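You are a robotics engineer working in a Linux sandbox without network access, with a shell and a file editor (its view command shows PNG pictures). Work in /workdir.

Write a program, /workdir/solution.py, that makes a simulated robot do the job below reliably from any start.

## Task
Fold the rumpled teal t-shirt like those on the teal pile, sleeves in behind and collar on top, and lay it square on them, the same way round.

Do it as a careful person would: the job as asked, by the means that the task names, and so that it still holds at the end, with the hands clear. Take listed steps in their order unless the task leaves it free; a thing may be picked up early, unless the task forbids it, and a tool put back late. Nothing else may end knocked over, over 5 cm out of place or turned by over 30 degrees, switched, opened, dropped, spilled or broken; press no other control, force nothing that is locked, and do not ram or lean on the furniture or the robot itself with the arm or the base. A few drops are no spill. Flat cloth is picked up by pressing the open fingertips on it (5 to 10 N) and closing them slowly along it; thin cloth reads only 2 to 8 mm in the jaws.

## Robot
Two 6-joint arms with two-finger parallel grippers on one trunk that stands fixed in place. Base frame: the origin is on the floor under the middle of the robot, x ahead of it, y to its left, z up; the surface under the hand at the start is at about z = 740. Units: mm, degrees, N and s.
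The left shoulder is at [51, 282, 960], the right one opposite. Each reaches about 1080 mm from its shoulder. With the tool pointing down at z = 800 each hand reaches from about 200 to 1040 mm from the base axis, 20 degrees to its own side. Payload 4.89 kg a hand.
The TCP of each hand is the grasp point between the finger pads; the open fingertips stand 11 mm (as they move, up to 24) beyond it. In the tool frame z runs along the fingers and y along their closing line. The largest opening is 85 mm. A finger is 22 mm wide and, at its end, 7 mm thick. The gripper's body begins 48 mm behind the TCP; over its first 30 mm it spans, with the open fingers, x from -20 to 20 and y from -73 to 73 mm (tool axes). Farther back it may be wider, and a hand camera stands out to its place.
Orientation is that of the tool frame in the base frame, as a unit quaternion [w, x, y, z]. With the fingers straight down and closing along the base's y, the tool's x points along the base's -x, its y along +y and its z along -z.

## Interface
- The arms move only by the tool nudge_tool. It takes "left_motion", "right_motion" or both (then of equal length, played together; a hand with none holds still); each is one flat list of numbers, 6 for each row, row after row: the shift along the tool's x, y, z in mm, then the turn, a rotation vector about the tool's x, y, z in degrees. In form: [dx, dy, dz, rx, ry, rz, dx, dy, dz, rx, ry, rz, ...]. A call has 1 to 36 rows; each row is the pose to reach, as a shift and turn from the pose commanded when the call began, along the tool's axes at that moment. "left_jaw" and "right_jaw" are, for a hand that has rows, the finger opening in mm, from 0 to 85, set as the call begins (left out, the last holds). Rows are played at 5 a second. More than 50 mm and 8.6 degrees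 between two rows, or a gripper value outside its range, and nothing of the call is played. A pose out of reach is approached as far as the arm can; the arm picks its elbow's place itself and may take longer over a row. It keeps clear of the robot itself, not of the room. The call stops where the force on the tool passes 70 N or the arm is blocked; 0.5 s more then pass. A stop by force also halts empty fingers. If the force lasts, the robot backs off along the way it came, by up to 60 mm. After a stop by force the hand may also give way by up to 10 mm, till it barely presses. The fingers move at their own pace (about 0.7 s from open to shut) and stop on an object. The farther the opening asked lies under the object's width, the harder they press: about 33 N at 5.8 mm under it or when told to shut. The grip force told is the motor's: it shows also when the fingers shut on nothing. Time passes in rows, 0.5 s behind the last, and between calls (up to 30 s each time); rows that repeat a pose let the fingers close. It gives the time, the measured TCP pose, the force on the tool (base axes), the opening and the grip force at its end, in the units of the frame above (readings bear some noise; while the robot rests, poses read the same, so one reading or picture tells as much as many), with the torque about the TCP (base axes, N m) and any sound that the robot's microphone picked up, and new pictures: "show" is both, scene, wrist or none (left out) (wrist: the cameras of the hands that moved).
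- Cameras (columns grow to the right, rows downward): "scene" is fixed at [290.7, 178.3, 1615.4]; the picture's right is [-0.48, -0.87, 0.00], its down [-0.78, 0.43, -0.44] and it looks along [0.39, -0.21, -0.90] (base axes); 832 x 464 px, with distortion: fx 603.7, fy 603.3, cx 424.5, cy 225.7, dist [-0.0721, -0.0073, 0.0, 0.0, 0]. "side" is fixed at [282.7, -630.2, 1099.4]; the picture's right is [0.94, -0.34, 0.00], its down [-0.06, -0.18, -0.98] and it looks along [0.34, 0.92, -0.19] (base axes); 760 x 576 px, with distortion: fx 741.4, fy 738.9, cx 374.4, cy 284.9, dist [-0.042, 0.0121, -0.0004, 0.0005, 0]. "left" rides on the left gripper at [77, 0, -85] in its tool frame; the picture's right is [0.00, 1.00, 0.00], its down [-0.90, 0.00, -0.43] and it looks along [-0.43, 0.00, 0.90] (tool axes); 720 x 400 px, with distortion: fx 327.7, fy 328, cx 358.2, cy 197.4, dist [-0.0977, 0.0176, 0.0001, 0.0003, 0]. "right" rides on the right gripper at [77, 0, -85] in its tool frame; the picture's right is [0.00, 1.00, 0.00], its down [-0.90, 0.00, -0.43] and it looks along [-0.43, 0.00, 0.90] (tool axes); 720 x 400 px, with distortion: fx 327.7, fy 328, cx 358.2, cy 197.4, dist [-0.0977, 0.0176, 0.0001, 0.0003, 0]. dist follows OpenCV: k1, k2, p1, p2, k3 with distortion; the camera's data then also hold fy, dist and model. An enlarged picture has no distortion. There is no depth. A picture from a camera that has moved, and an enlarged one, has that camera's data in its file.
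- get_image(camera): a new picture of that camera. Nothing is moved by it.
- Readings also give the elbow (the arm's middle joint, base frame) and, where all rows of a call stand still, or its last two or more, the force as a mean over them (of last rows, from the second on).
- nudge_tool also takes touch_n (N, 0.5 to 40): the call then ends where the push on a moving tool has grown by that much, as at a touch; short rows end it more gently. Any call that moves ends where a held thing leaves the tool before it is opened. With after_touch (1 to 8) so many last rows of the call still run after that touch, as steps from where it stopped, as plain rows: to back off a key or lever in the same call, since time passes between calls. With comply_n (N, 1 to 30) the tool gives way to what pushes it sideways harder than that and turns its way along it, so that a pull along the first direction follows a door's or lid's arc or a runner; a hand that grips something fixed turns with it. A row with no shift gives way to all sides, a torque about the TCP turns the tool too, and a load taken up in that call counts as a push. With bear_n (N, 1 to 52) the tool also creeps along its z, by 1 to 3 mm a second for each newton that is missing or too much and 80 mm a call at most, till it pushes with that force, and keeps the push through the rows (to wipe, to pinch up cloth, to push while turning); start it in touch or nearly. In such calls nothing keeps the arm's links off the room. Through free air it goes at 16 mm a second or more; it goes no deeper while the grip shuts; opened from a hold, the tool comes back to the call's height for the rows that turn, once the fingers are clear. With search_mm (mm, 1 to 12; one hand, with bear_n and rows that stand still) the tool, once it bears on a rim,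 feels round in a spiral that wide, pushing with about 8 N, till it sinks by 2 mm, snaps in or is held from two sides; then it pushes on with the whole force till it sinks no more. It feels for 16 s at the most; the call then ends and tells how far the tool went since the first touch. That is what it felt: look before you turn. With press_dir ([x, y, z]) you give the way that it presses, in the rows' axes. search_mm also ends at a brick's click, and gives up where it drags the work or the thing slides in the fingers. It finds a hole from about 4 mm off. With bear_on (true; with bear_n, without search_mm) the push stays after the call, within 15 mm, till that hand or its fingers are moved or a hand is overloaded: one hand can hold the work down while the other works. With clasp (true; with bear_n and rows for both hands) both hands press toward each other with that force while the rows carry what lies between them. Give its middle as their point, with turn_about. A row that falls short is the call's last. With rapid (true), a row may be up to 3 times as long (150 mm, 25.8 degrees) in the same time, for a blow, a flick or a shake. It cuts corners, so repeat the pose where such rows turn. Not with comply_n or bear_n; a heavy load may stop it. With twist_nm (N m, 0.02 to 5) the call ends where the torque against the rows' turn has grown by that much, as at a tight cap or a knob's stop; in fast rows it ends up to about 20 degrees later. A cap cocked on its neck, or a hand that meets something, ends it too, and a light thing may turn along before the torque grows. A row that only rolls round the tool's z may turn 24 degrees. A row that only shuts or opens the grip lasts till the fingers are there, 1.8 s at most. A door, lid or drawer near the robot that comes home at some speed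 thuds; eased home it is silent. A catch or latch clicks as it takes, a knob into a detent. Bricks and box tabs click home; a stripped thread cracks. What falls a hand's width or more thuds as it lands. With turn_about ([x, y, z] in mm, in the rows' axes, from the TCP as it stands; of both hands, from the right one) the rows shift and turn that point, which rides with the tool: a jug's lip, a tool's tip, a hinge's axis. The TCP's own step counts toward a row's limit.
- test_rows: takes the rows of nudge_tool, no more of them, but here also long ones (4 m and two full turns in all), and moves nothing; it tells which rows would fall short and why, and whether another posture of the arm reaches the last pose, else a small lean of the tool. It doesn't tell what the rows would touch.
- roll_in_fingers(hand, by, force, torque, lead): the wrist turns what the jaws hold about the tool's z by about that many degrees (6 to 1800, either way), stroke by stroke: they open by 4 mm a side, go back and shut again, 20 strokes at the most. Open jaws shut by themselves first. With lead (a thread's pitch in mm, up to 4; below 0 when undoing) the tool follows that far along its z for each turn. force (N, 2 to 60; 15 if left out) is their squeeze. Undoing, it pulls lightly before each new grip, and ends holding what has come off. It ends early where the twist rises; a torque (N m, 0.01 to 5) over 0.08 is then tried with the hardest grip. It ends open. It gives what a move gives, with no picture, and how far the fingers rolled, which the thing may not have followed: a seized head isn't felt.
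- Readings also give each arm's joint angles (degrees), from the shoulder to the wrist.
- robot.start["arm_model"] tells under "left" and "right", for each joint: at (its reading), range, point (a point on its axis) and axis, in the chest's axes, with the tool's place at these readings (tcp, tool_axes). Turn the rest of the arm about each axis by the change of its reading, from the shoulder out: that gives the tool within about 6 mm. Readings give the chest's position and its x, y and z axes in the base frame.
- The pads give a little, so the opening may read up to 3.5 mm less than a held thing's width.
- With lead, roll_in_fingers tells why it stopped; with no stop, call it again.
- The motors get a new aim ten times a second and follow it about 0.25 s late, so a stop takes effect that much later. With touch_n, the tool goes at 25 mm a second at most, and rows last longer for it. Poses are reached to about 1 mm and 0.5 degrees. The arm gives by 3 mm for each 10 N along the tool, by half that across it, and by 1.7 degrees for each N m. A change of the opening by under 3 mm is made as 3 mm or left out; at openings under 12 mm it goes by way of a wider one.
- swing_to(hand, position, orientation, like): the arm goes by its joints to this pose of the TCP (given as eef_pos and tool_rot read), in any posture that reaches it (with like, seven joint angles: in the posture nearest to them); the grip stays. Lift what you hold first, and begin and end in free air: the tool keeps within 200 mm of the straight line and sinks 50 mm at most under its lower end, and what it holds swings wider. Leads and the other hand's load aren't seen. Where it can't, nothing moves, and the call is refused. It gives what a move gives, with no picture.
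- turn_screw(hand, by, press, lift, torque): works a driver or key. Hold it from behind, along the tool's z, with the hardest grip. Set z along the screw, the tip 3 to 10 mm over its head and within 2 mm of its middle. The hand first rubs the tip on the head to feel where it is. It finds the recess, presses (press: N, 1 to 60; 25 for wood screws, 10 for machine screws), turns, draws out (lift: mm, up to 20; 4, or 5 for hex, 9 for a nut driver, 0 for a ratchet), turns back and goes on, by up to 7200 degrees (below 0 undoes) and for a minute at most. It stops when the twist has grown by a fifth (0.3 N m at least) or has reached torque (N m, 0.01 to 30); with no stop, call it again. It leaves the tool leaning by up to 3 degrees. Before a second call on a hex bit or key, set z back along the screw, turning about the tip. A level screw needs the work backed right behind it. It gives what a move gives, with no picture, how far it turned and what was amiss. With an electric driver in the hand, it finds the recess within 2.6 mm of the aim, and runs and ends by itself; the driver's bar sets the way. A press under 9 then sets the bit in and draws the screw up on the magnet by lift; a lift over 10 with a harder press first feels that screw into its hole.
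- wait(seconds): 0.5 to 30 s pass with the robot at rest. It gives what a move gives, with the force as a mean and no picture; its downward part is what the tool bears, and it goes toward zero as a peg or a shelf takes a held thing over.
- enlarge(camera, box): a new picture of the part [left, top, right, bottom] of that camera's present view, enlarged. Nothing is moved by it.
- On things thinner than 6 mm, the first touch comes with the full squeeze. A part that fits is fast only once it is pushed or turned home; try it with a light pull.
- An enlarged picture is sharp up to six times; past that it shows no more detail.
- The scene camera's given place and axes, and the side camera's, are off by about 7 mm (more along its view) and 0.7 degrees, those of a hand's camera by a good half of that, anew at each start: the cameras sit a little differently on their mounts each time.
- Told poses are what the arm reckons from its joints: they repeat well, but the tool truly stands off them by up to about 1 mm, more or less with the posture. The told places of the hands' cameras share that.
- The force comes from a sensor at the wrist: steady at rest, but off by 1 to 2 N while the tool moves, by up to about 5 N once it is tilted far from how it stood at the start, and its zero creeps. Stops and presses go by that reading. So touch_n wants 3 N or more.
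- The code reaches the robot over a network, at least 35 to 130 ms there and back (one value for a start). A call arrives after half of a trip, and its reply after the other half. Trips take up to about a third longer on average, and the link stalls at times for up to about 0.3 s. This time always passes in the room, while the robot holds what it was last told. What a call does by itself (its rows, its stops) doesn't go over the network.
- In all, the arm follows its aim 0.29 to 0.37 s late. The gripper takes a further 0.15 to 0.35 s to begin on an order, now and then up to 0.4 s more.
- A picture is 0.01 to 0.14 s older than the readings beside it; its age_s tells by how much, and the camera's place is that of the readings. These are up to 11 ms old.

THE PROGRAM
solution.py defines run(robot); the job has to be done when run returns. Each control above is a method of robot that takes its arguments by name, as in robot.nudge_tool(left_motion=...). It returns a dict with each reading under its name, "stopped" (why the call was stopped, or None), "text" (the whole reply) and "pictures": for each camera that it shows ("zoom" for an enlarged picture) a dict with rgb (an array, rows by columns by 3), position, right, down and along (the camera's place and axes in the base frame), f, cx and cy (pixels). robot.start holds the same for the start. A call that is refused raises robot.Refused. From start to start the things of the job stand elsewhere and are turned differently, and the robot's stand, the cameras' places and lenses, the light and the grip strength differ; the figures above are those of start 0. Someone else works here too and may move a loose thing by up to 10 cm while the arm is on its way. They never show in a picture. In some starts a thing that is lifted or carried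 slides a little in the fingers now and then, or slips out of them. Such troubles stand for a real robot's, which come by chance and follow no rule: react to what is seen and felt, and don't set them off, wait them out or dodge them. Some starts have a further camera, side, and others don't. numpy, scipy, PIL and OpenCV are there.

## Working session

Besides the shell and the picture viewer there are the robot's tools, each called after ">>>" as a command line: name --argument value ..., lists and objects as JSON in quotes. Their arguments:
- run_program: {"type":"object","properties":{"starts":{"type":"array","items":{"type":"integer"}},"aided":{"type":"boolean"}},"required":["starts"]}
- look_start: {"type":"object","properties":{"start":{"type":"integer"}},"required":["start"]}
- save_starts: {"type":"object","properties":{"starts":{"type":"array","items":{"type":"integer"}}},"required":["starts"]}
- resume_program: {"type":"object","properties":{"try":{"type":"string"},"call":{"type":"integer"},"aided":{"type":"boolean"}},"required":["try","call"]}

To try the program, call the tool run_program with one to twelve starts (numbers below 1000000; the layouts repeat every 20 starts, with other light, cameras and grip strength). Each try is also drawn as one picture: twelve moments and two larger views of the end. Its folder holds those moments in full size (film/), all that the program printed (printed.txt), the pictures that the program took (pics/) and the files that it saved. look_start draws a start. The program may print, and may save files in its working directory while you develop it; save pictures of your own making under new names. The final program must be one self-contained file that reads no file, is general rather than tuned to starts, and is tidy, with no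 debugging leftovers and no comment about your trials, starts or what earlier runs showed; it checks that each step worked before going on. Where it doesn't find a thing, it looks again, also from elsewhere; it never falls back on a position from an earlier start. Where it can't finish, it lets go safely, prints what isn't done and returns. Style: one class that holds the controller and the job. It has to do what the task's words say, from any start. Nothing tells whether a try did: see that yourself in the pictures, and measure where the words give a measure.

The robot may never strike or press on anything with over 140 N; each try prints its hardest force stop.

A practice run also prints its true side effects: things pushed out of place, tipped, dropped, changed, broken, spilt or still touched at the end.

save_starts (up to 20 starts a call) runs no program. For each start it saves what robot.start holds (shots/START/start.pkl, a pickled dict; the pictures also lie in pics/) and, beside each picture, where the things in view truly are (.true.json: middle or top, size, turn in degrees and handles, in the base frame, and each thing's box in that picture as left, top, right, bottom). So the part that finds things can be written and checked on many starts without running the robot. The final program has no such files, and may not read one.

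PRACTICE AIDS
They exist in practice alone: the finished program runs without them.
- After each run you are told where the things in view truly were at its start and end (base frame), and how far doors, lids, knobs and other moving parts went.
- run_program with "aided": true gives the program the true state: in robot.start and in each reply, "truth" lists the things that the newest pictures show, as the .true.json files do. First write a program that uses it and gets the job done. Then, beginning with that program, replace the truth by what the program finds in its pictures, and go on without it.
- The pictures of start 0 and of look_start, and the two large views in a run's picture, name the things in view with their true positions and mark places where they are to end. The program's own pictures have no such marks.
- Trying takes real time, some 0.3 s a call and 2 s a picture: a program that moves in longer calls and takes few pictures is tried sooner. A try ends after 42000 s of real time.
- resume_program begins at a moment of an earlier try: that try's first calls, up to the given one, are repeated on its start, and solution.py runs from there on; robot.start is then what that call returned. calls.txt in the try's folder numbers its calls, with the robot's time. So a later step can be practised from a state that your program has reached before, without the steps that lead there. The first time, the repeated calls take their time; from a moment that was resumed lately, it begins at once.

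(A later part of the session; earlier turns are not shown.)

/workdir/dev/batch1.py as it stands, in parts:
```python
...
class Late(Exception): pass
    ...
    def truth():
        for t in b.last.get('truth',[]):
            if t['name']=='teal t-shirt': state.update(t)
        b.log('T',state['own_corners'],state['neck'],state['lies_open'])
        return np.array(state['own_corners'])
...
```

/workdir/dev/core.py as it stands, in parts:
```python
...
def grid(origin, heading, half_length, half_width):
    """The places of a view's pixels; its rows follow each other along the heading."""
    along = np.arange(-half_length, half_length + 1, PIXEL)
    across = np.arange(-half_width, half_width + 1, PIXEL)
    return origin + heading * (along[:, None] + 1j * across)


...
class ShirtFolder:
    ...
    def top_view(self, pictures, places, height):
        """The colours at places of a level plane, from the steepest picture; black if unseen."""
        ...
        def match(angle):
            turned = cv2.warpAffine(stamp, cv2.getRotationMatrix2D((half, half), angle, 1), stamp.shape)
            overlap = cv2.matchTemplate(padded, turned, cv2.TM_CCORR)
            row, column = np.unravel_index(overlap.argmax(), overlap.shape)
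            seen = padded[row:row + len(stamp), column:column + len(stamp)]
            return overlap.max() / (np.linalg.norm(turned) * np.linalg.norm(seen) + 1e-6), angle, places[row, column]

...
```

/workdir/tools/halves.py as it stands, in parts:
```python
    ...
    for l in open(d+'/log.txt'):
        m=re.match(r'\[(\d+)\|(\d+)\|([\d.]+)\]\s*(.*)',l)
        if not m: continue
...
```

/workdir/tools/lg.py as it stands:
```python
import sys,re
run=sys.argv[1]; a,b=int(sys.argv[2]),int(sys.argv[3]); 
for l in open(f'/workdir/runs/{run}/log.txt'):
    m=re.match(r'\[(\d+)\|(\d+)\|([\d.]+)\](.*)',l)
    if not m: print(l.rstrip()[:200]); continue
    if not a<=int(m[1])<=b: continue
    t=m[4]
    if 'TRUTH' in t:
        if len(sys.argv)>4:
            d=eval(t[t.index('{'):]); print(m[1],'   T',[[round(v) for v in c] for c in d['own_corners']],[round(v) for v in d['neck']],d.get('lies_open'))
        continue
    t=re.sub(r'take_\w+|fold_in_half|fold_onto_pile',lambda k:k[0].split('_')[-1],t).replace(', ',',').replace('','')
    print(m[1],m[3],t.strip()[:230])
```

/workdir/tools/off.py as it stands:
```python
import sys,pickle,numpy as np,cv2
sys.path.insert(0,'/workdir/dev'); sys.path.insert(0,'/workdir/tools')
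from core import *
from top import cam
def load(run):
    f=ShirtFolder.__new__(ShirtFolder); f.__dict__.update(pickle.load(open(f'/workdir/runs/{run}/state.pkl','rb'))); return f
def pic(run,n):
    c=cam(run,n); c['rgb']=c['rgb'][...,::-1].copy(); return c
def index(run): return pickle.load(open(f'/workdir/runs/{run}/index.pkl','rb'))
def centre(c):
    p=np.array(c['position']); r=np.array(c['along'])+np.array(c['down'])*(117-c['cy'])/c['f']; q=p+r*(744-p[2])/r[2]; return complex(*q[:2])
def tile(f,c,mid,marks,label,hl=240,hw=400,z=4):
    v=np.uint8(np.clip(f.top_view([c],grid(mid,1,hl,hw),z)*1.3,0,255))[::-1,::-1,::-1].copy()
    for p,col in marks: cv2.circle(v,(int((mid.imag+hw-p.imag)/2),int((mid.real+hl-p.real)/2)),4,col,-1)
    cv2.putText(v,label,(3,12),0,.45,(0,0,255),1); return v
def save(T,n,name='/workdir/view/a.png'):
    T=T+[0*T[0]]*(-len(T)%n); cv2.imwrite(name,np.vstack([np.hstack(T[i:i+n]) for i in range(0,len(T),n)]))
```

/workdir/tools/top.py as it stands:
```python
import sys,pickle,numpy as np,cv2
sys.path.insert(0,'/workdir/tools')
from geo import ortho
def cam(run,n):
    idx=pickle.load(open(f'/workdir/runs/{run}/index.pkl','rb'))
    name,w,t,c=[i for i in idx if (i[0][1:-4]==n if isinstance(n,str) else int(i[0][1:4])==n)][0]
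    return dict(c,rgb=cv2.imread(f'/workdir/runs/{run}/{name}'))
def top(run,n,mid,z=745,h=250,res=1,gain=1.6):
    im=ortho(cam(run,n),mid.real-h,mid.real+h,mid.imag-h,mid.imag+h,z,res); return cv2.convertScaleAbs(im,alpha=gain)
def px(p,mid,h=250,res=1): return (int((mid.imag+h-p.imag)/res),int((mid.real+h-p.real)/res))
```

View /workdir/view/b.png

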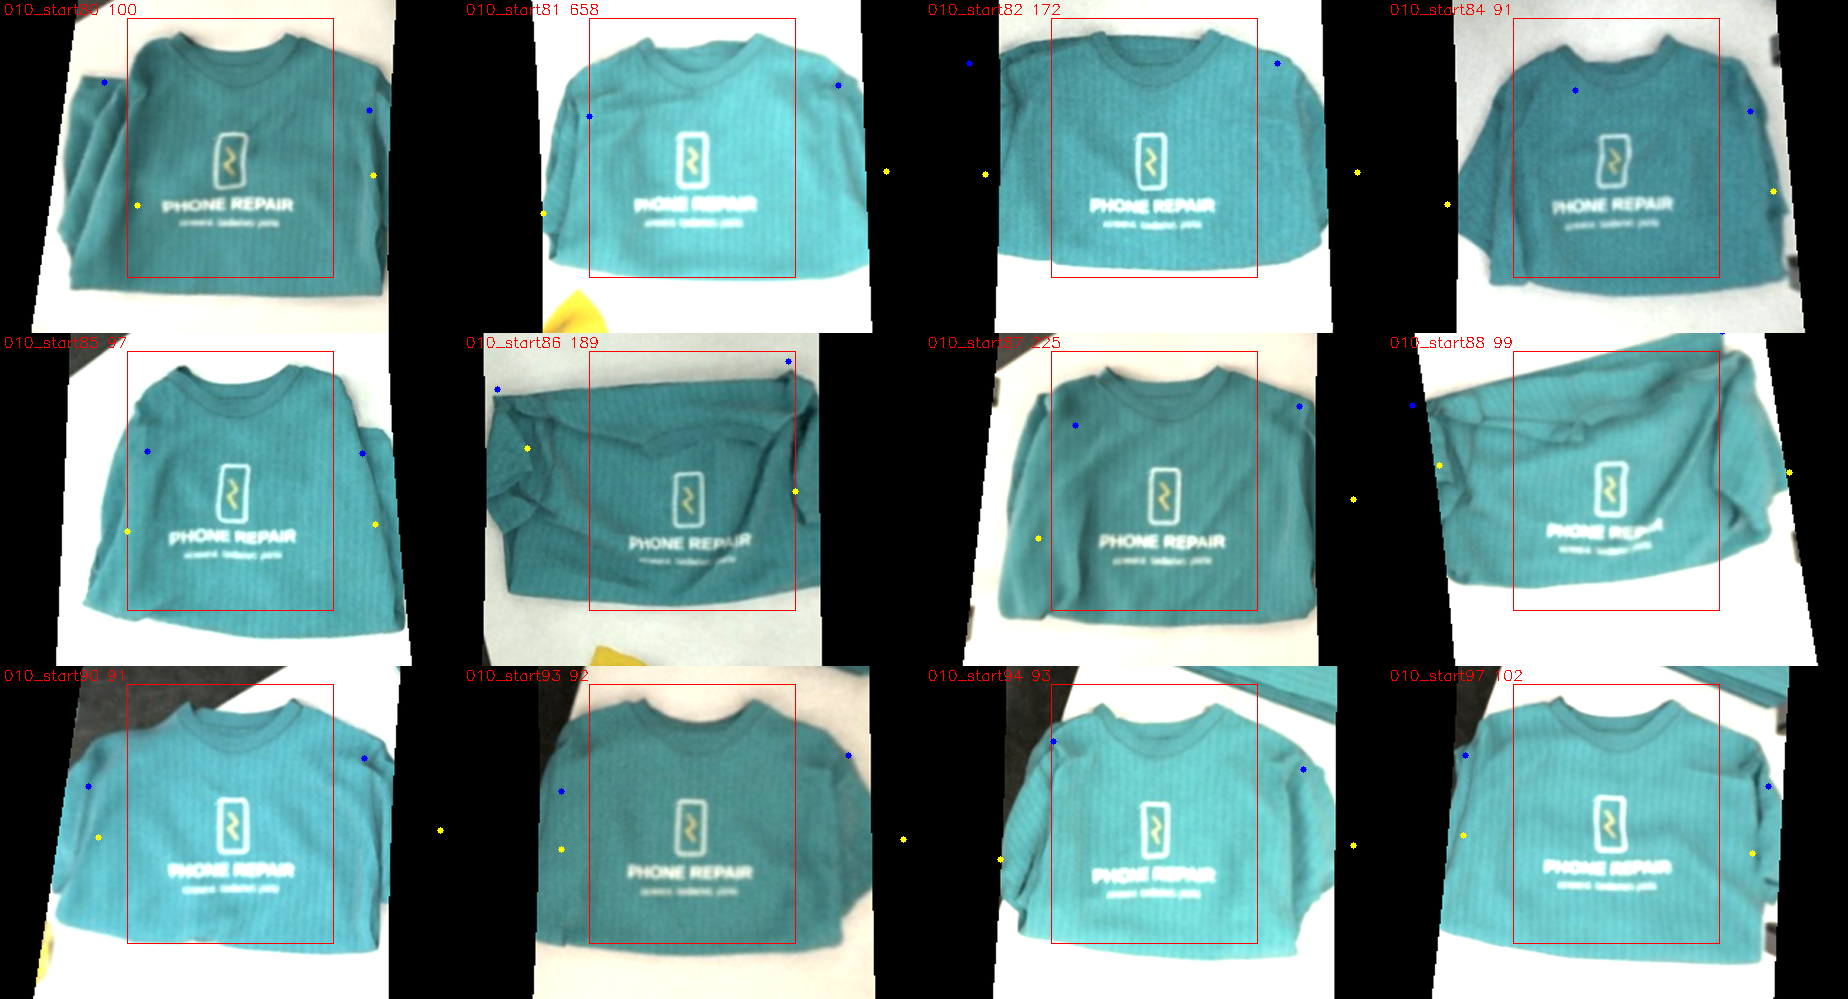

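View /workdir/view/a.png

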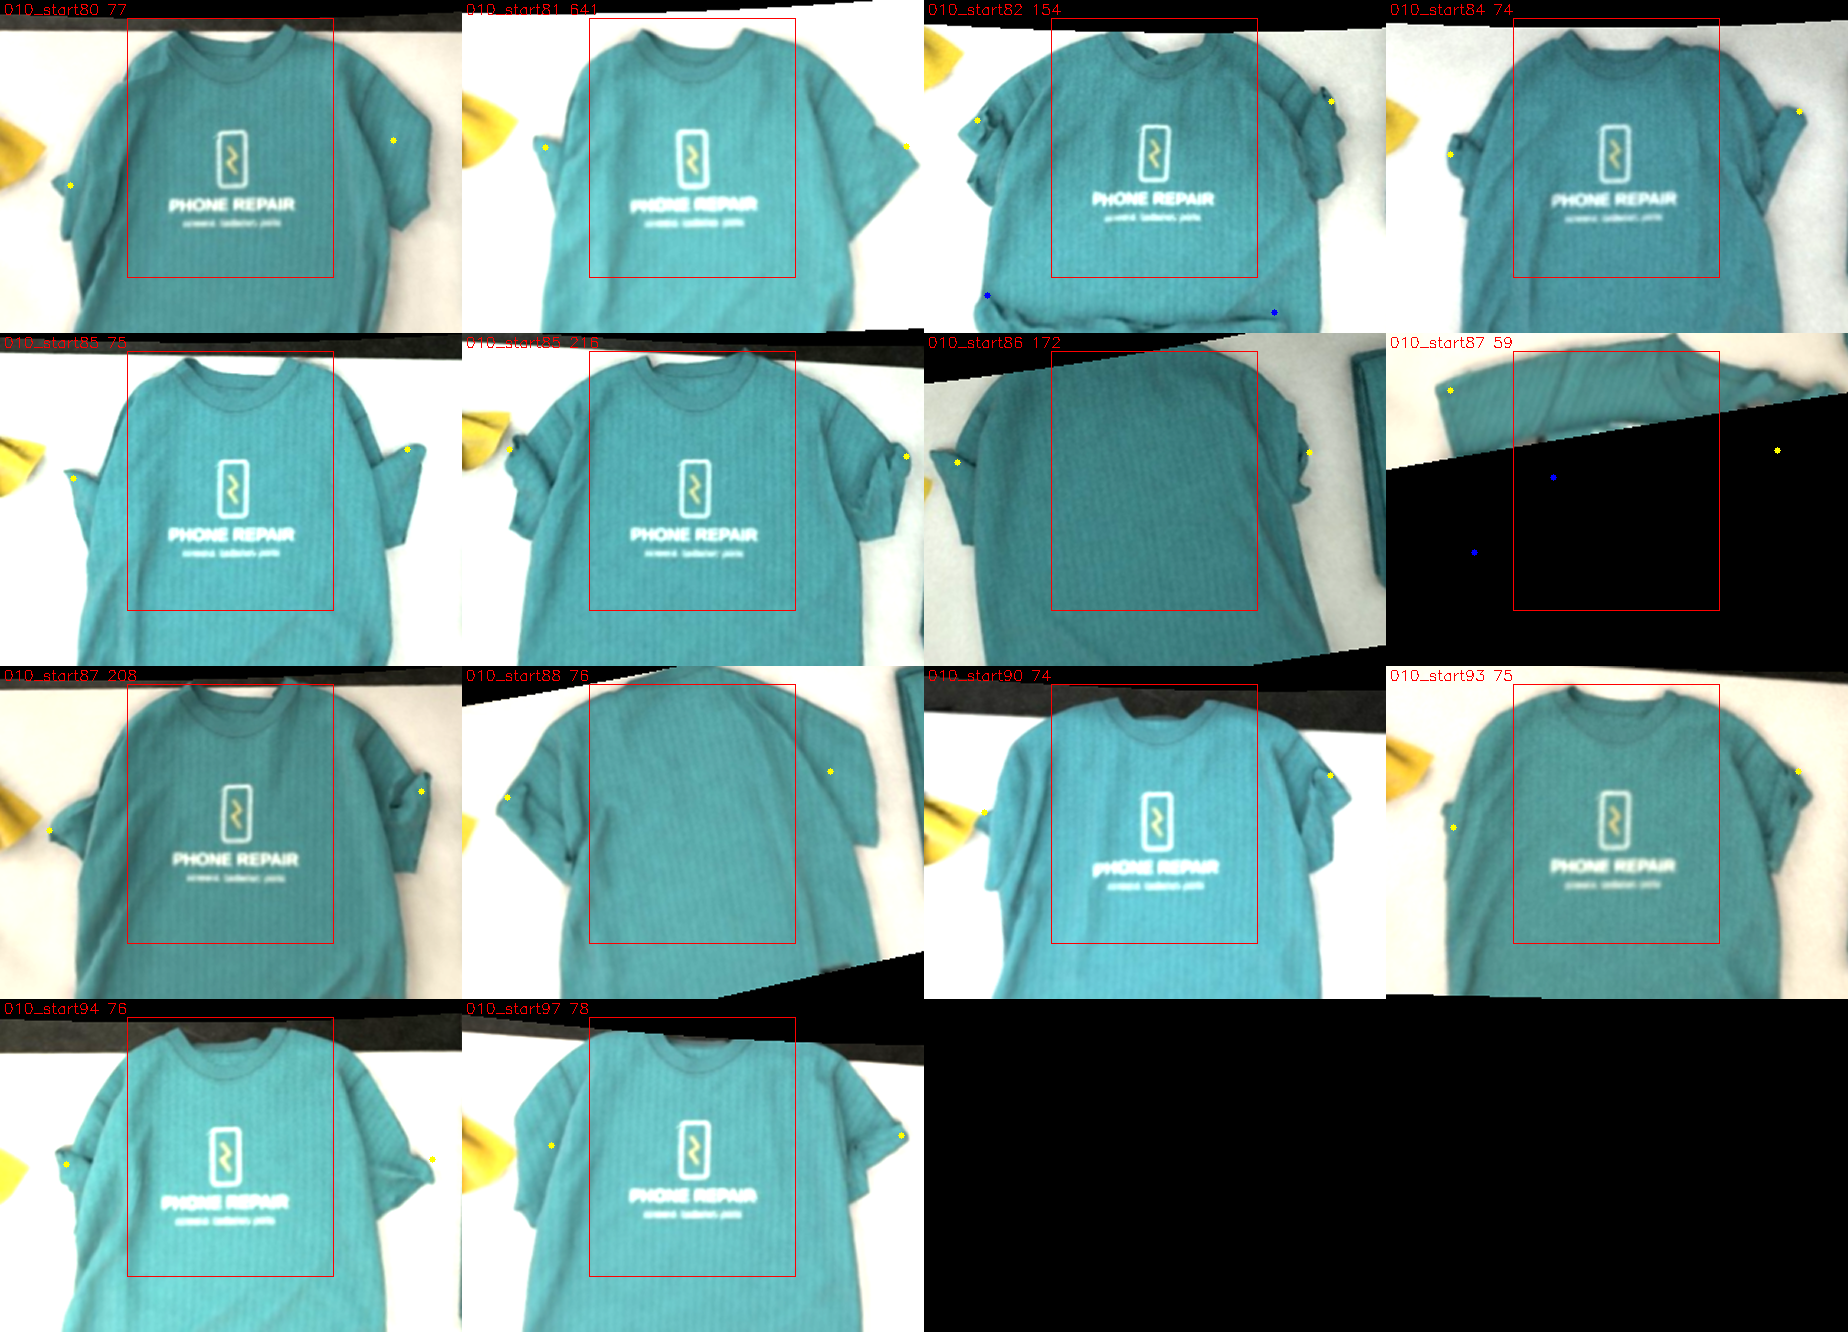

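```bash
cd /workdir; python3 - <<'E'
import pickle,json
for r in ('82','84','90','87'):
    st,calls=pickle.load(open(f'runs/010_start{r}/calls.pkl','rb'))
    for n,k,o in calls[::-1]:
        if o.get('truth'):
            for t in o['truth']:
                if 'shirt' in t['name']: print(r,{a:b for a,b in t.items() if a!='box'})
            break
E
grep -h " survey [0-9]" runs/010_start{80,82,84,90,97}/log.txt | cut -c1-330; ls runs/010_start82 | grep -v "^v"; ls runs/010_start82/film
```

```text
82 {'name': 'teal t-shirt', 'centre': [420.0, 383.0, 793.0], 'corners': [[579.0, 253.0, 805.0], [606.0, 490.0, 781.0], [265.0, 516.0, 802.0], [274.0, 253.0, 805.0]], 'top_z': 827.0, 'own_corners': [[540.0, 343.0, 781.0], [551.0, 291.0, 795.0], [431.0, 418.0, 800.0], [449.0, 316.0, 780.0]], 'lies_open': 0.26, 'neck': [578.0, 386.0, 788.0]}
82 {'name': 'folded teal t-shirt', 'centre': [450.0, 386.0, 769.0], 'size': [286.0, 372.0, 20.0], 'yaw': -89.0, 'tilt': 0, 'foot_top_z': [760.0, 779.0]}
82 {'name': 'folded teal t-shirt', 'centre': [456.0, 378.0, 749.0], 'size': [286.0, 372.0, 20.0], 'yaw': -91.0, 'tilt': 0, 'foot_top_z': [736.0, 762.0]}
84 {'name': 'teal t-shirt', 'centre': [500.0, 384.0, 795.0], 'corners': [[654.0, 508.0, 791.0], [361.0, 542.0, 787.0], [357.0, 262.0, 814.0], [689.0, 250.0, 801.0]], 'top_z': 832.0, 'own_corners': [[609.0, 409.0, 781.0], [612.0, 369.0, 781.0], [515.0, 331.0, 803.0], [484.0, 357.0, 789.0]], 'lies_open': 0.29, 'neck': [664.0, 393.0, 783.0]}
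84 {'name': 'folded teal t-shirt', 'centre': [550.0, 386.0, 769.0], 'size': [286.0, 372.0, 20.0], 'yaw': -89.0, 'tilt': 0, 'foot_top_z': [760.0, 779.0]}
84 {'name': 'folded teal t-shirt', 'centre': [556.0, 378.0, 749.0], 'size': [286.0, 372.0, 20.0], 'yaw': -91.0, 'tilt': 0, 'foot_top_z': [736.0, 762.0]}
90 {'name': 'teal t-shirt', 'centre': [750.0, 392.0, 795.0], 'corners': [[934.0, 257.0, 808.0], [914.0, 524.0, 806.0], [600.0, 530.0, 809.0], [622.0, 252.0, 813.0]], 'top_z': 835.0, 'own_corners': [[824.0, 371.0, 781.0], [877.0, 344.0, 783.0], [789.0, 433.0, 798.0], [801.0, 343.0, 788.0]], 'lies_open': 0.28, 'neck': [923.0, 379.0, 781.0]}
90 {'name': 'folded teal t-shirt', 'centre': [800.0, 385.0, 769.0], 'size': [286.0, 372.0, 20.0], 'yaw': -89.0, 'tilt': 0, 'foot_top_z': [760.0, 779.0]}
90 {'name': 'folded teal t-shirt', 'centre': [806.0, 378.0, 749.0], 'size': [286.0, 372.0, 20.0], 'yaw': -91.0, 'tilt': 0, 'foot_top_z': [736.0, 762.0]}
87 {'name': 'teal t-shirt', 'centre': [622.0, 389.0, 794.0], 'corners': [[799.0, 258.0, 789.0], [777.0, 510.0, 797.0], [490.0, 515.0, 813.0], [476.0, 255.0, 814.0]], 'top_z': 836.0, 'own_corners': [[724.0, 374.0, 781.0], [760.0, 330.0, 782.0], [661.0, 428.0, 799.0], [669.0, 345.0, 785.0]], 'lies_open': 0.27, 'neck': [790.0, 388.0, 782.0]}
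87 {'name': 'folded teal t-shirt', 'centre': [650.0, 386.0, 769.0], 'size': [286.0, 372.0, 20.0], 'yaw': -89.0, 'tilt': 0, 'foot_top_z': [760.0, 779.0]}
87 {'name': 'folded teal t-shirt', 'centre': [656.0, 378.0, 749.0], 'size': [286.0, 372.0, 20.0], 'yaw': -91.0, 'tilt': 0, 'foot_top_z': [736.0, 762.0]}
[15|113|26.0]    survey 739.5 39.1 {'middle': np.complex128(645.69+382.62j), 'heading': np.complex128(1+0j), 'length': np.float64(356.0), 'width': np.float64(282.0), 'lettering': np.complex128(560.68+382.84j)} (1+1j)
[15|125|28.8]    survey 740.1 36.5 {'middle': np.complex128(446.97+384.85j), 'heading': np.complex128(1+0.02j), 'length': np.float64(358.0), 'width': np.float64(284.0), 'lettering': np.complex128(361.97+383.82j)} (-3-1j)
[15|120|29.1]    survey 740.3 38.4 {'middle': np.complex128(546.9+383.59j), 'heading': np.complex128(1+0j), 'length': np.float64(356.0), 'width': np.float64(284.0), 'lettering': np.complex128(461.9+382.62j)} (-3-1j)
[15|113|26.6]    survey 740.0 38.7 {'middle': np.complex128(796.59+386.76j), 'heading': np.complex128(1+0.03j), 'length': np.float64(356.0), 'width': np.float64(282.0), 'lettering': np.complex128(709.64+383.89j)} (-1+1j)
[15|139|26.7]    survey 740.2 38.4 {'middle': np.complex128(746.64+433.39j), 'heading': np.complex128(1+0.02j), 'length': np.float64(356.0), 'width': np.float64(280.0), 'lettering': np.complex128(661.64+432.63j)} (-5+1j)
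calls.pkl
calls.txt
film
film.png
index.pkl
log.txt
pics
printed.txt
solution.py
state.pkl
00_0s.png
01_24s.png
02_50s.png
03_78s.png
04_98s.png
05_119s.png
06_138s.png
07_167s.png
08_193s.png
09_244s.png
10_286s.png
11_304s.png
```

View /workdir/runs/010_start82/film.png

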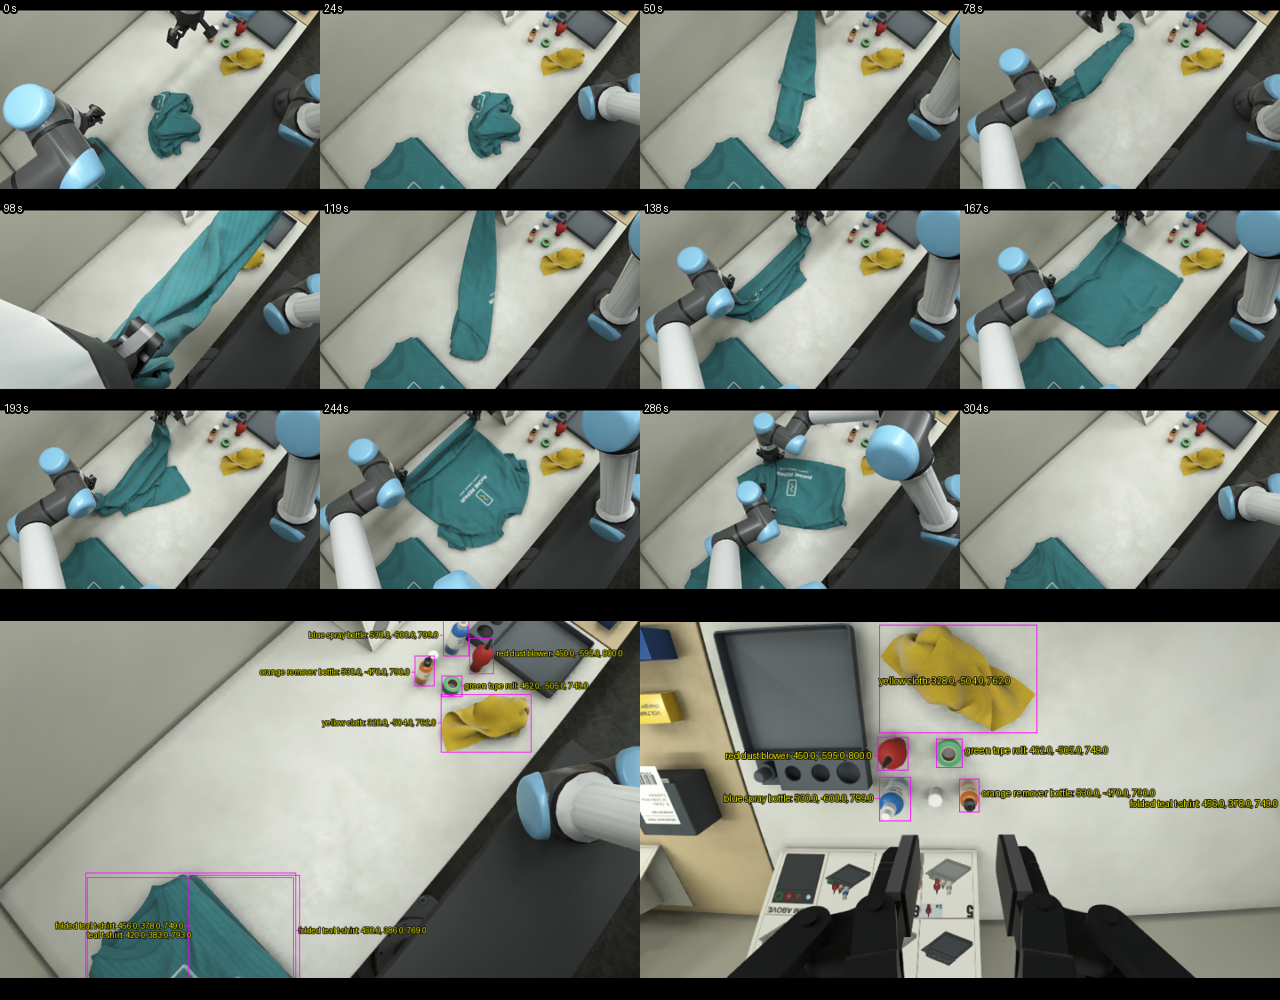

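```bash
cd /workdir; echo 85; python3 tools/lg.py 010_start85 98 112 | cut -c1-250; echo 81;  python3 tools/lg.py 010_start81 15 26 | cut -c1-250; grep -c "fell short" runs/010_start81/log.txt; echo 94; python3 tools/lg.py 010_start94 94 120 | cut -c1-150; echo 93; python3 tools/lg.py 010_start93 104 116 | cut -c1-150
```

```text
85
98 154.8 pile/pinch L[644,105,823] F[0,0,0] w80.0 R[884,-74,826] F[0,0,0] w80.3
99 157.0 pile/pinch L[643,105,754] F[-2,0,7] w80.7 R[883,-74,757] F[-1,0,8] w80.0
100 162.8 pile/pinch/shift L[646,106,765] F[4,4,28] w6.6 R[884,-74,768] F[-2,-2,23] w6.6
101 167.3 pile L[783,257,1276] F[0,1,-1] w3.9 R[482,252,1281] F[0,1,-1] w5.9
104 169.9 pile L[776,355,1210] F[-1,0,-1] w3.9 R[477,331,1222] F[0,0,-2] w5.9  | right hand out of reach,approached as far as the arm can: row 3 (row 3: the arm would meet the other arm; short by 22.0 mm and 0.0 degrees)
104 169.9 TROUBLE the left hand fell short
106 169.9 LET GO
107 174.4 let_go L[644,57,872] F[2,-11,-2] w4.3 R[642,-237,872] F[-2,11,1] w6.2
110 176.9 let_go/release L[643,62,940] F[0,0,0] w45.6 R[643,-239,941] F[0,0,-1] w45.2
111 178.9 heap/look L[616,8,1288] F[0,0,-1] w45.6 R[389,-487,1160] F[0,1,-1] w45.2
112 178.9 corner (849-194j) 169
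81
15 27.6 match (512+734j) 0.8 0.99
15 27.6 survey 740.0 38.2 {'middle': np.complex128(595.52+734.77j),'heading': np.complex128(1+0j),'length': np.float64(356.0),'width': np.float64(284.0),'lettering': np.complex128(511.53+733.78j)} (-0-0j)
16 30.1 heap/look L[502,398,1275] F[0,0,0] w0.0 R[390,-359,1160] F[0,-1,0] w85.2
17 30.1 corner (440+444j) 9
18 31.8 heap L[389,662,1160] F[0,0,0] w0.0 R[390,-359,1160] F[0,-1,0] w85.2
19 35.1 heap/corners L[389,661,1159] F[0,0,0] w0.0 R[415,384,1014] F[0,0,0] w40.1
19 35.1 corner (438+448j) 10
20 37.6 heap/corners/pinch L[389,661,1160] F[0,0,0] w0.0 R[443,439,863] F[0,1,0] w40.1  | right hand out of reach,approached as far as the arm can: row 4 (row 4: the arm would meet the other arm; short by 32.0 mm and 10.0 degrees)
21 38.5 heap/corners/pinch L[389,661,1160] F[0,0,0] w0.0 R[443,439,862] F[0,1,0] w40.1  | right hand out of reach,approached as far as the arm can: row 1 (row 1: the arm would meet the other arm; short by 15.0 mm and 2.0 degrees)
21 38.5 TROUBLE the right hand fell short
24 40.5 release L[389,661,1184] F[0,0,0] w44.9 R[443,439,862] F[0,2,0] w45.1  | right hand out of reach,approached as far as the arm can: row 2 (row 2: the arm would meet the other arm; short by 25.0 mm and 0.0 degrees)
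25 43.5 heap/look L[622,278,1274] F[0,0,0] w44.9 R[388,-360,1159] F[0,-1,0] w45.1
45
94
94 148.5 pile/pinch L[814,237,822] F[0,0,0] w80.1 R[899,-31,820] F[0,0,-1] w80.9
95 150.7 pile/pinch L[815,237,756] F[-1,1,8] w80.9 R[902,-27,759] F[-2,0,8] w80.3
96 154.5 pile/pinch/shift L[818,235,767] F[3,-3,27] w6.5 R[903,-28,771] F[0,0,26] w7.5
97 158.7 pile L[918,218,1278] F[-6,0,-1] w4.7 R[645,216,1278] F[7,-1,-2] w7.3
100 163.1 pile L[922,225,780] F[-4,1,0] w4.7 R[639,222,783] F[5,0,2] w6.8
103 166.9 pile/release L[917,188,839] F[1,0,-1] w34.8 R[640,184,838] F[1,-1,-1] w34.8
104 169.4 pile/look L[731,346,1275] F[0,0,0] w34.8 R[391,-447,1157] F[0,0,-1] w34.8
105 169.4 match (715+331j) -3.0 0.91
105 169.4 OFFSET (2-101j) -4.0
108 170.8 pile/draw_over L[731,346,1275] F[0,1,0] w34.8 R[390,-446,1160] F[0,0,-1] w34.8
109 172.4 pile/draw_over/pinch L[798,449,873] F[0,0,0] w60.8 R[390,-446,1160] F[0,0,0] w34.8
110 173.8 pile/draw_over/pinch L[796,449,803] F[-1,0,4] w60.8 R[390,-446,1160] F[0,0,0] w34.8
111 174.7 pile/draw_over/pinch/shift L[796,449,803] F[-1,0,6] w61.1 R[390,-446,1160] F[0,0,0] w34.8
112 178.3 pile/draw_over/pinch/shift L[798,447,808] F[1,-5,16] w7.5 R[390,-447,1160] F[0,-1,0] w34.8
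113 180.0 pile/draw_over L[793,550,810] F[-2,-4,7] w7.3 R[390,-447,1160] F[0,0,0] w34.8
116 183.7 pile/draw_over/release L[794,522,870] F[1,0,0] w35.1 R[390,-446,1160] F[0,0,0] w34.8
117 185.8 look L[730,432,1274] F[0,0,1] w35.1 R[390,-445,1160] F[0,0,0] w34.8
118 185.8 match (711+452j) 3.0 0.9
118 185.8 OFFSET (-0+20j) 2.0
119 188.7 look L[895,436,1035] F[0,0,0] w35.1 R[390,-445,1160] F[0,0,0] w34.8
93
104 182.1 match (667+369j) -0.8 0.9
104 182.1 OFFSET (4-115j) -2.0
107 184.6 pile L[745,486,881] F[0,-1,1] w85.2 R[389,-388,1162] F[0,0,0] w35.6
108 185.8 pile L[747,485,802] F[0,0,2] w85.2 R[389,-388,1162] F[0,0,0] w35.6
109 188.8 pile L[745,599,804] F[1,0,0] w85.2 R[389,-388,1162] F[0,1,0] w35.6
112 190.5 pile/release L[745,576,869] F[1,-1,0] w85.2 R[389,-387,1162] F[0,0,0] w35.6
113 192.8 look L[679,484,1276] F[0,0,0] w85.2 R[390,-388,1160] F[0,0,1] w35.6
114 192.8 match (671+381j) -0.3 0.92
114 192.8 OFFSET (8-104j) -1.5
115 194.8 look L[846,488,1035] F[0,0,1] w85.2 R[390,-389,1161] F[0,0,1] w35.6
```

```bash
cd /workdir; cat tools/taut.py; python3 tools/taut.py 010_start82 010_start86 010_start87 010_start85 010_start80 010_start84 010_start90 010_start93 010_start94 010_start97 010_start88 2>&1 | cut -c1-220
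```

```text
import sys,re,numpy as np
def rows(run):
    L=R=T=None
    for l in open(f'/workdir/runs/{run}/log.txt'):
        m=re.match(r'\[(\d+)\|(\d+)\|([\d.]+)\](.*)',l)
        if not m: continue
        t=m[4]; p=re.search(r'L(\[.*?\]) F(\[.*?\]) w([\d.]+) R(\[.*?\]) F(\[.*?\]) w([\d.]+)(.*)',t)
        if p: L,R=np.array(eval(p[1])),np.array(eval(p[4])); w=(p[3],p[6]); wh=t.split()[0]
        elif 'TRUTH' in t:
            d=eval(t[t.index('{'):]); T=np.array(d['own_corners']+[d['neck']])
            if wh=='take_tail' and max(L[2],R[2])>1500 and pend!=m[1]: pend=m[1]; H=L if L[2]>R[2] else R; yield f'{m[1]} {m[3]} hang w{w} dist {np.linalg.norm(T-H,axis=1).round().astype(int)}'
        elif 'TAUT' in t: yield f'{m[1]} {m[3]} {t.split()[1]} w{w} L{np.linalg.norm(T-L,axis=1).round().astype(int)} R{np.linalg.norm(T-R,axis=1).round().astype(int)} drop{(L[2]-T[:,2]).round().astype(int)}'
        elif 'TROUBLE' in t and 'reach' not in t: yield f'{m[1]}    {wh} {t.strip()[:100]}'
        if not p and L is None: pend=None
        if m[1]=='1': pend=None
if __name__=='__main__':
    for r in sys.argv[1:]:
        print('==',r)
        for x in rows(r): print('  ',x.replace("'",'').replace(', ',','))
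== 010_start82
   24 46.8 hang w(0.0,4.0) dist [ 24 446 759 522 674]
   36 66.8 731 w(4.8,4.0) L[740 369  26 429  61] R[ 24 421 740 487 705] drop[ 23 121  26 263  24]
   45 82.2 hang w(4.0,40.0) dist [751 530  26 414  56]
   58 102.8 743 w(4.0,4.0) L[746 529  27 446  70] R[ 25 411 746 507 708] drop[ 18 278  27 291  46]
   66 115.1 hang w(40.4,3.6) dist [ 26 410 768 546 707]
   78 134.0 750 w(5.6,4.0) L[760 556 127 561 217] R[ 27 419 781 504 698] drop[ 20 297 125 369 197]
   96 163.1 589 w(5.6,3.6) L[735 562 122 609 223] R[502 726 644  30 413] drop[496 544 120  27  84]
   113 189.5 726 w(3.6,4.0) L[729 490  82 636 289] R[ 30 458 708 523 568] drop[ 24 303  78 445 204]
   130 214.0 645 w(3.6,4.0) L[721 435  78 640 342] R[529 727 604  30 385] drop[511 431  64  29 168]
   146 239.7 462 w(2.8,3.6) L[481  52 563 741 690] R[ 28 475 726 560 696] drop[ 18  51 563 560 649]
   162 262.0 418 w(4.0,3.2) L[767 633 187 467 209] R[606 733 500 142 222] drop[614 630 179 154  34]
== 010_start86
   23 43.9 hang w(0.0,4.3) dist [ 27 431 750 509 655]
   35 62.9 712 w(4.9,4.3) L[714 297  31 392  37] R[ 28 435 712 494 689] drop[ 28  53  31 256  21]
   44 77.2 hang w(4.0,40.0) dist [741 536  32 408  50]
   57 101.1 766 w(4.0,4.3) L[773 548  37 448  70] R[ 10 458 770 482 726] drop[  2 319  36 250  39]
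   75 128.8 525 w(4.3,4.0) L[708 526  36 665 366] R[458  32 494 708 614] drop[456  31   1 630 364]
   93 156.6 569 w(4.0,3.2) L[578 746 681  33 387] R[ 31 443 738 583 645] drop[ 26 442 645  32 382]
   112 185.5 561 w(4.3,2.9) L[719 565  42 655 333] R[452  41 564 751 674] drop[451  38  41 630 332]
   131 216.3 768 w(3.6,3.2) L[507 768 676  68 391] R[441  38 529 738 698] drop[268  31 450  49 349]
   148 243.2 699 w(3.2,4.3) L[481 732 696  62 390] R[761 527  32 647 374] drop[469 500  31  28 148]
   164 270.8 481 w(4.9,2.3) L[ 17 480 744 570 725] R[483  26 583 775 726] drop[ 15  17 583 567 684]
   179 292.8 376 w(4.9,4.3) L[592 681 414 118 273] R[678 576 148 375 134] drop[583 567 146 114  56]
== 010_start87
   23 41.2 hang w(0.0,3.6) dist [ 25 449 755 514 666]
   35 64.2 699 w(3.2,3.6) L[701 365 283 414  41] R[ 25 435 748 499 684] drop[ 24 180 283 284  22]
   51 88.7 553 w(3.6,4.8) L[646 445 135 633 379] R[170 286 505 372 539] drop[152 226 113 369 349]
   66 111.6 367 w(3.6,3.6) L[640 642 309 426  53] R[526 683 511  44 336] drop[512 625 307  -4  13]
   76    fold_onto_pile/measure_shirt/look TROUBLE the print does not lie flat
   154 233.4 hang w(44.8,3.2) dist [564 789 705   2 376]
   168 255.0 793 w(4.8,2.8) L[408  21 509 810 669] R[557 811 702   2 364] drop[256  20 437  -1 297]
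   184 284.4 617 w(3.6,8.4) L[755 531  32 658 381] R[440 659 615  61 306] drop[440 496  31  33 145]
   200 313.5 470 w(2.8,4.3) L[481  45 567 714 695] R[ 32 463 734 545 693] drop[ 19  36 567 545 648]
   215 335.2 353 w(2.8,4.1) L[692 617 174 427 217] R[622 718 443 211 148] drop[606 615 159 195  20]
== 010_start85
   23 42.7 hang w(0.0,3.9) dist [ 24 436 753 519 669]
   36 68.0 778 w(3.5,4.3) L[787 545  34 697 376] R[ 25 423 789 511 681] drop[ 24 274  34 443 324]
   51 89.2 724 w(3.5,3.5) L[783 514  35 732 391] R[531 757 736  34 393] drop[511 488  35  33 135]
   67 116.0 466 w(2.7,3.5) L[488  32 566 720 686] R[ 33 480 719 560 684] drop[ 22  25 564 557 638]
   81 135.5 279 w(3.9,3.1) L[684 623 212 384 155] R[620 681 397 209 139] drop[620 619 201 214  38]
   104    fold_onto_pile TROUBLE the left hand fell short
   118 196.4 hang w(45.6,2.7) dist [103 347 734 584 681]
   130 217.6 755 w(5.9,4.3) L[717 553 196 484 115] R[103 330 702 522 710] drop[ 85 204 168 323  95]
   145 243.4 589 w(5.9,4.7) L[674 599 202 493 117] R[400 107 589 718 601] drop[395 103 188 487 116]
   163 267.9 597 w(3.5,3.9) L[604 695 675  26 379] R[ 76 393 714 615 643] drop[ 73 391 622  26 369]
   180 296.3 715 w(4.3,2.7) L[690 512  61 670 364] R[ 78 411 679 553 685] drop[ 71 283  44 489 343]
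   194 315.4 685 w(4.3,3.9) L[750 503  68 678 367] R[533 773 665  32 382] drop[514 495  59  31 148]
   208 340.5 472 w(2.7,3.9) L[473  15 572 728 706] R[ 32 471 743 567 697] drop[ 21  14 572 567 659]
   223 360.1 398 w(2.7,4.3) L[722 607 157 455 215] R[621 722 436 171 207] drop[621 595 157 173  29]
== 010_start80
   23 45.5 hang w(0.0,4.0) dist [ 24 447 756 515 666]
   36 67.6 771 w(3.5,3.2) L[775 545  30 708 386] R[ 25 432 768 511 683] drop[ 25 289  26 454 340]
   53 93.1 714 w(3.5,4.5) L[779 521  30 711 388] R[539 761 710  33 387] drop[521 500  27  31 147]
   69 116.7 449 w(2.9,3.2) L[459  27 568 744 689] R[ 33 459 730 539 683] drop[ 20  23 566 536 645]
   84 136.7 336 w(4.8,4.8) L[724 611 169 395 216] R[626 685 402 204 145] drop[611 602 166 196  24]
== 010_start84
   24 45.4 hang w(0.0,3.1) dist [ 25 445 763 514 668]
   37 65.5 779 w(2.7,3.1) L[783 534  24 701 373] R[ 25 435 784 513 681] drop[ 24 274  24 446 322]
   52 90.4 719 w(2.7,4.4) L[781 505  24 724 379] R[541 762 726  34 392] drop[521 484  24  34 130]
   66 115.3 449 w(3.6,4.4) L[451  21 577 720 691] R[ 30 451 733 571 696] drop[ 17  15 577 567 654]
   81 135.1 315 w(4.0,3.1) L[647 595 175 419 181] R[607 677 428 214 163] drop[598 586 162 207  40]
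== 010_start90
   23 40.5 hang w(0.0,3.7) dist [ 24 447 756 517 666]
   36 63.3 776 w(3.7,3.7) L[777 405  32 718 399] R[ 23 435 774 511 676] drop[ 22 154  32 458 347]
   51 84.5 740 w(3.7,3.1) L[798 519  29 753 406] R[537 767 748  26 383] drop[516 492  28  26 119]
   66 108.5 468 w(3.7,3.7) L[485  30 583 760 704] R[ 33 481 729 569 693] drop[ 22  28 581 568 655]
   81 130.3 407 w(3.7,3.1) L[753 617 166 425 211] R[596 719 511 130 220] drop[600 613 142 141  37]
== 010_start93
   23 44.8 hang w(0.0,2.8) dist [ 31 440 751 506 661]
   36 66.5 775 w(3.6,2.8) L[771 532  29 701 379] R[ 32 449 778 512 683] drop[ 30 296  27 449 330]
   51 91.6 719 w(3.6,4.0) L[784 520  28 720 383] R[525 767 726  40 392] drop[508 498  27  38 135]
   67 119.3 449 w(3.6,4.0) L[452  37 571 733 687] R[ 40 449 713 551 679] drop[ 29  37 570 550 644]
   82 142.6 361 w(3.6,3.2) L[701 612 193 420 188] R[620 695 473 184 201] drop[605 603 173 176  13]
== 010_start94
   23 44.4 hang w(0.0,3.1) dist [ 27 435 747 511 663]
   36 65.0 756 w(3.6,3.1) L[761 342  42 690 366] R[ 29 420 756 508 672] drop[ 28  12  41 447 322]
   53 88.7 704 w(3.6,3.1) L[765 501  42 700 374] R[523 760 698  41 386] drop[506 484  40  41 137]
   68 111.5 474 w(2.1,4.4) L[492  43 566 721 689] R[ 38 477 741 563 689] drop[ 32  33 566 561 644]
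   83 132.5 328 w(3.6,3.9) L[720 618 197 454 183] R[630 677 464 211 170] drop[625 610 175 201  23]
== 010_start97
   23 44.6 hang w(0.0,3.9) dist [ 26 440 753 511 661]
   36 65.8 772 w(3.6,4.5) L[772 400  27 696 381] R[ 25 431 774 510 681] drop[ 26 146  26 447 334]
   54 89.6 705 w(3.6,3.1) L[790 530  27 707 376] R[532 763 709  36 389] drop[519 509  26  36 143]
   70 111.6 486 w(3.9,4.5) L[496  22 591 748 714] R[ 25 496 747 569 700] drop[ 19  21 590 567 662]
   86 132.1 384 w(3.1,3.9) L[712 607 165 454 200] R[626 732 443 182 207] drop[619 603 148 181  17]
== 010_start88
   23 41.2 hang w(3.6,85.2) dist [ 24 431 749 516 664]
   36 64.4 803 w(3.6,4.0) L[ 26 463 813 507 688] R[809 551  35 694 375] drop[ 25 305  31 431 318]
   54 91.9 736 w(5.6,4.0) L[537 780 750  37 403] R[785 518  34 732 379] drop[515 496  30  34 120]
   68 118.2 464 w(4.0,2.9) L[ 25 467 730 568 710] R[468  27 581 744 721] drop[ 13  13 580 566 676]
   83 140.0 420 w(4.0,4.4) L[591 742 530 113 291] R[692 603 188 448 160] drop[584 602 166 100  72]
```

```bash
cd /workdir; cat > tools/tails.py <<'E'
"""tails.py where runs : close pictures at the corner takes whose call path contains 'where'"""
import sys,glob,re
sys.path.insert(0,'/workdir/tools')
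from off import *
def C(s): return complex(s.strip('()'))
T=[]; where=sys.argv[1]; most=int(sys.argv[2])
for d in sorted(sum((glob.glob('/workdir/runs/'+a) for a in sys.argv[3:]),[])):
    run=d.split('/')[-1]; f=load(run); truth=None; I=index(run); n=0; last=None
    for l in open(d+'/log.txt'):
        m=re.match(r'\[(\d+)\|(\d+)\|([\d.]+)\]\s*(.*)',l)
        if not m: continue
        t=m[4]; w=t.split()
        if w[0]=='TRUTH': truth=eval(t[t.index('{'):])
        elif w[0]=='corner':
            L=[i for i in I if int(i[0][1:4])==int(m[1]) and re.search(where,i[1])]
            if not L or n>=most: continue
            n+=1; tip=C(w[1]); c=min((pic(run,i[0][1:-4]) for i in L),key=lambda c:abs(centre(c)-tip))
            marks=[(tip,(0,0,255))]
            if truth: marks+=[(complex(*q[:2]),col) for q,col in zip(truth['own_corners']+[truth['neck']],((255,0,0),(255,100,0),(0,255,255),(0,160,255),(255,0,255)))]
            v=np.uint8(np.clip(f.top_view([c],grid(tip,1,130,130),6)*1.4,0,255))[::-1,::-1,::-1].copy(); v=cv2.resize(v,None,fx=2.3,fy=2.3,interpolation=cv2.INTER_CUBIC)
            for p,col in marks: cv2.circle(v,(int((tip.imag+130-p.imag)*1.15),int((tip.real+130-p.real)*1.15)),3,col,-1)
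            cv2.putText(v,run+' '+m[1],(3,14),0,.5,(0,0,255),1); T.append(v)
save(T,6)
E
python3 tools/tails.py take_tail/take_second 2 '010_*'; python3 tools/lg.py 010_start87 23 30 T | cut -c1-160; python3 tools/lg.py 010_start84 24 31 T | cut -c1-160
```

```text
23 41.2 tail L[390,360,1160] F[-1,0,0] w0.0 R[489,159,1566] F[2,0,1] w3.6
23    T [[496, 177, 1550], [629, 181, 1140], [560, 75, 819], [597, 163, 1063]] [568, 184, 905] 0.06
24 44.3 tail L[390,360,1160] F[0,0,-1] w0.0 R[933,-267,1069] F[0,0,0] w3.6
24    T [[933, -266, 1044], [834, -46, 747], [601, 77, 741], [755, -30, 772]] [598, 50, 768] 0.24
25    T [[933, -265, 1044], [834, -46, 747], [601, 77, 741], [755, -30, 772]] [598, 50, 768] 0.24
27 46.1 tail/see_end L[502,64,1232] F[0,1,-1] w40.0 R[933,-267,1068] F[0,0,0] w3.6
27    T [[933, -266, 1044], [835, -46, 747], [601, 77, 741], [755, -30, 772]] [598, 49, 768] 0.24
27 46.1 end (547+70j) expected (542+105j)
28 48.0 tail/second/corners L[547,71,995] F[-1,0,-1] w40.0 R[933,-267,1069] F[-1,0,0] w3.6
28    T [[933, -265, 1045], [835, -45, 747], [601, 77, 741], [755, -30, 772]] [598, 49, 767] 0.24
28 48.0 corner (551+70j) -15
29 49.5 tail/second/corners/pinch L[568,64,832] F[0,0,-1] w40.0 R[934,-267,1069] F[0,0,-1] w3.6
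29    T [[933, -266, 1045], [835, -45, 747], [601, 77, 741], [755, -30, 772]] [598, 49, 767] 0.24
30 50.8 tail/second/corners/pinch L[569,65,765] F[0,-1,6] w40.5 R[933,-267,1070] F[0,0,-1] w3.6
30    T [[933, -265, 1045], [835, -45, 747], [601, 77, 741], [755, -30, 772]] [597, 48, 763] 0.24
24 45.4 tail L[390,360,1160] F[0,0,0] w0.0 R[383,150,1567] F[-3,-1,-3] w3.1
24    T [[389, 167, 1550], [405, 186, 1124], [478, 56, 816], [420, 215, 1058]] [418, 86, 903] 0.08
25 48.5 tail L[390,360,1160] F[0,0,0] w0.0 R[822,-280,1068] F[-1,0,0] w3.1
25    T [[819, -279, 1044], [653, -70, 764], [427, 62, 741], [655, 1, 770]] [490, 53, 764] 0.26
26    T [[819, -279, 1043], [653, -71, 764], [427, 62, 741], [655, 1, 770]] [490, 53, 764] 0.26
28 50.5 tail/see_end L[396,56,1234] F[0,0,0] w39.9 R[822,-280,1069] F[-1,0,0] w3.1
28    T [[818, -279, 1044], [653, -70, 764], [427, 62, 741], [655, 1, 770]] [490, 53, 764] 0.26
28 50.5 end (414+76j) expected (436+96j)
29 52.6 tail/second/corners L[413,77,995] F[0,0,0] w39.9 R[822,-280,1069] F[0,0,-1] w3.1
29    T [[819, -279, 1044], [653, -71, 764], [427, 62, 741], [655, 1, 770]] [490, 53, 764] 0.26
29 52.6 corner (412+80j) -44
30 54.6 tail/second/corners/pinch L[425,68,833] F[0,0,0] w39.9 R[822,-280,1068] F[0,0,0] w3.1
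30    T [[819, -279, 1043], [653, -71, 764], [427, 62, 741], [655, 1, 770]] [490, 53, 764] 0.26
31 56.0 tail/second/corners/pinch L[425,68,764] F[-1,1,5] w39.9 R[822,-280,1068] F[0,0,0] w3.1
31    T [[819, -279, 1043], [653, -71, 764], [427, 61, 741], [655, 1, 770]] [490, 53, 764] 0.26
```

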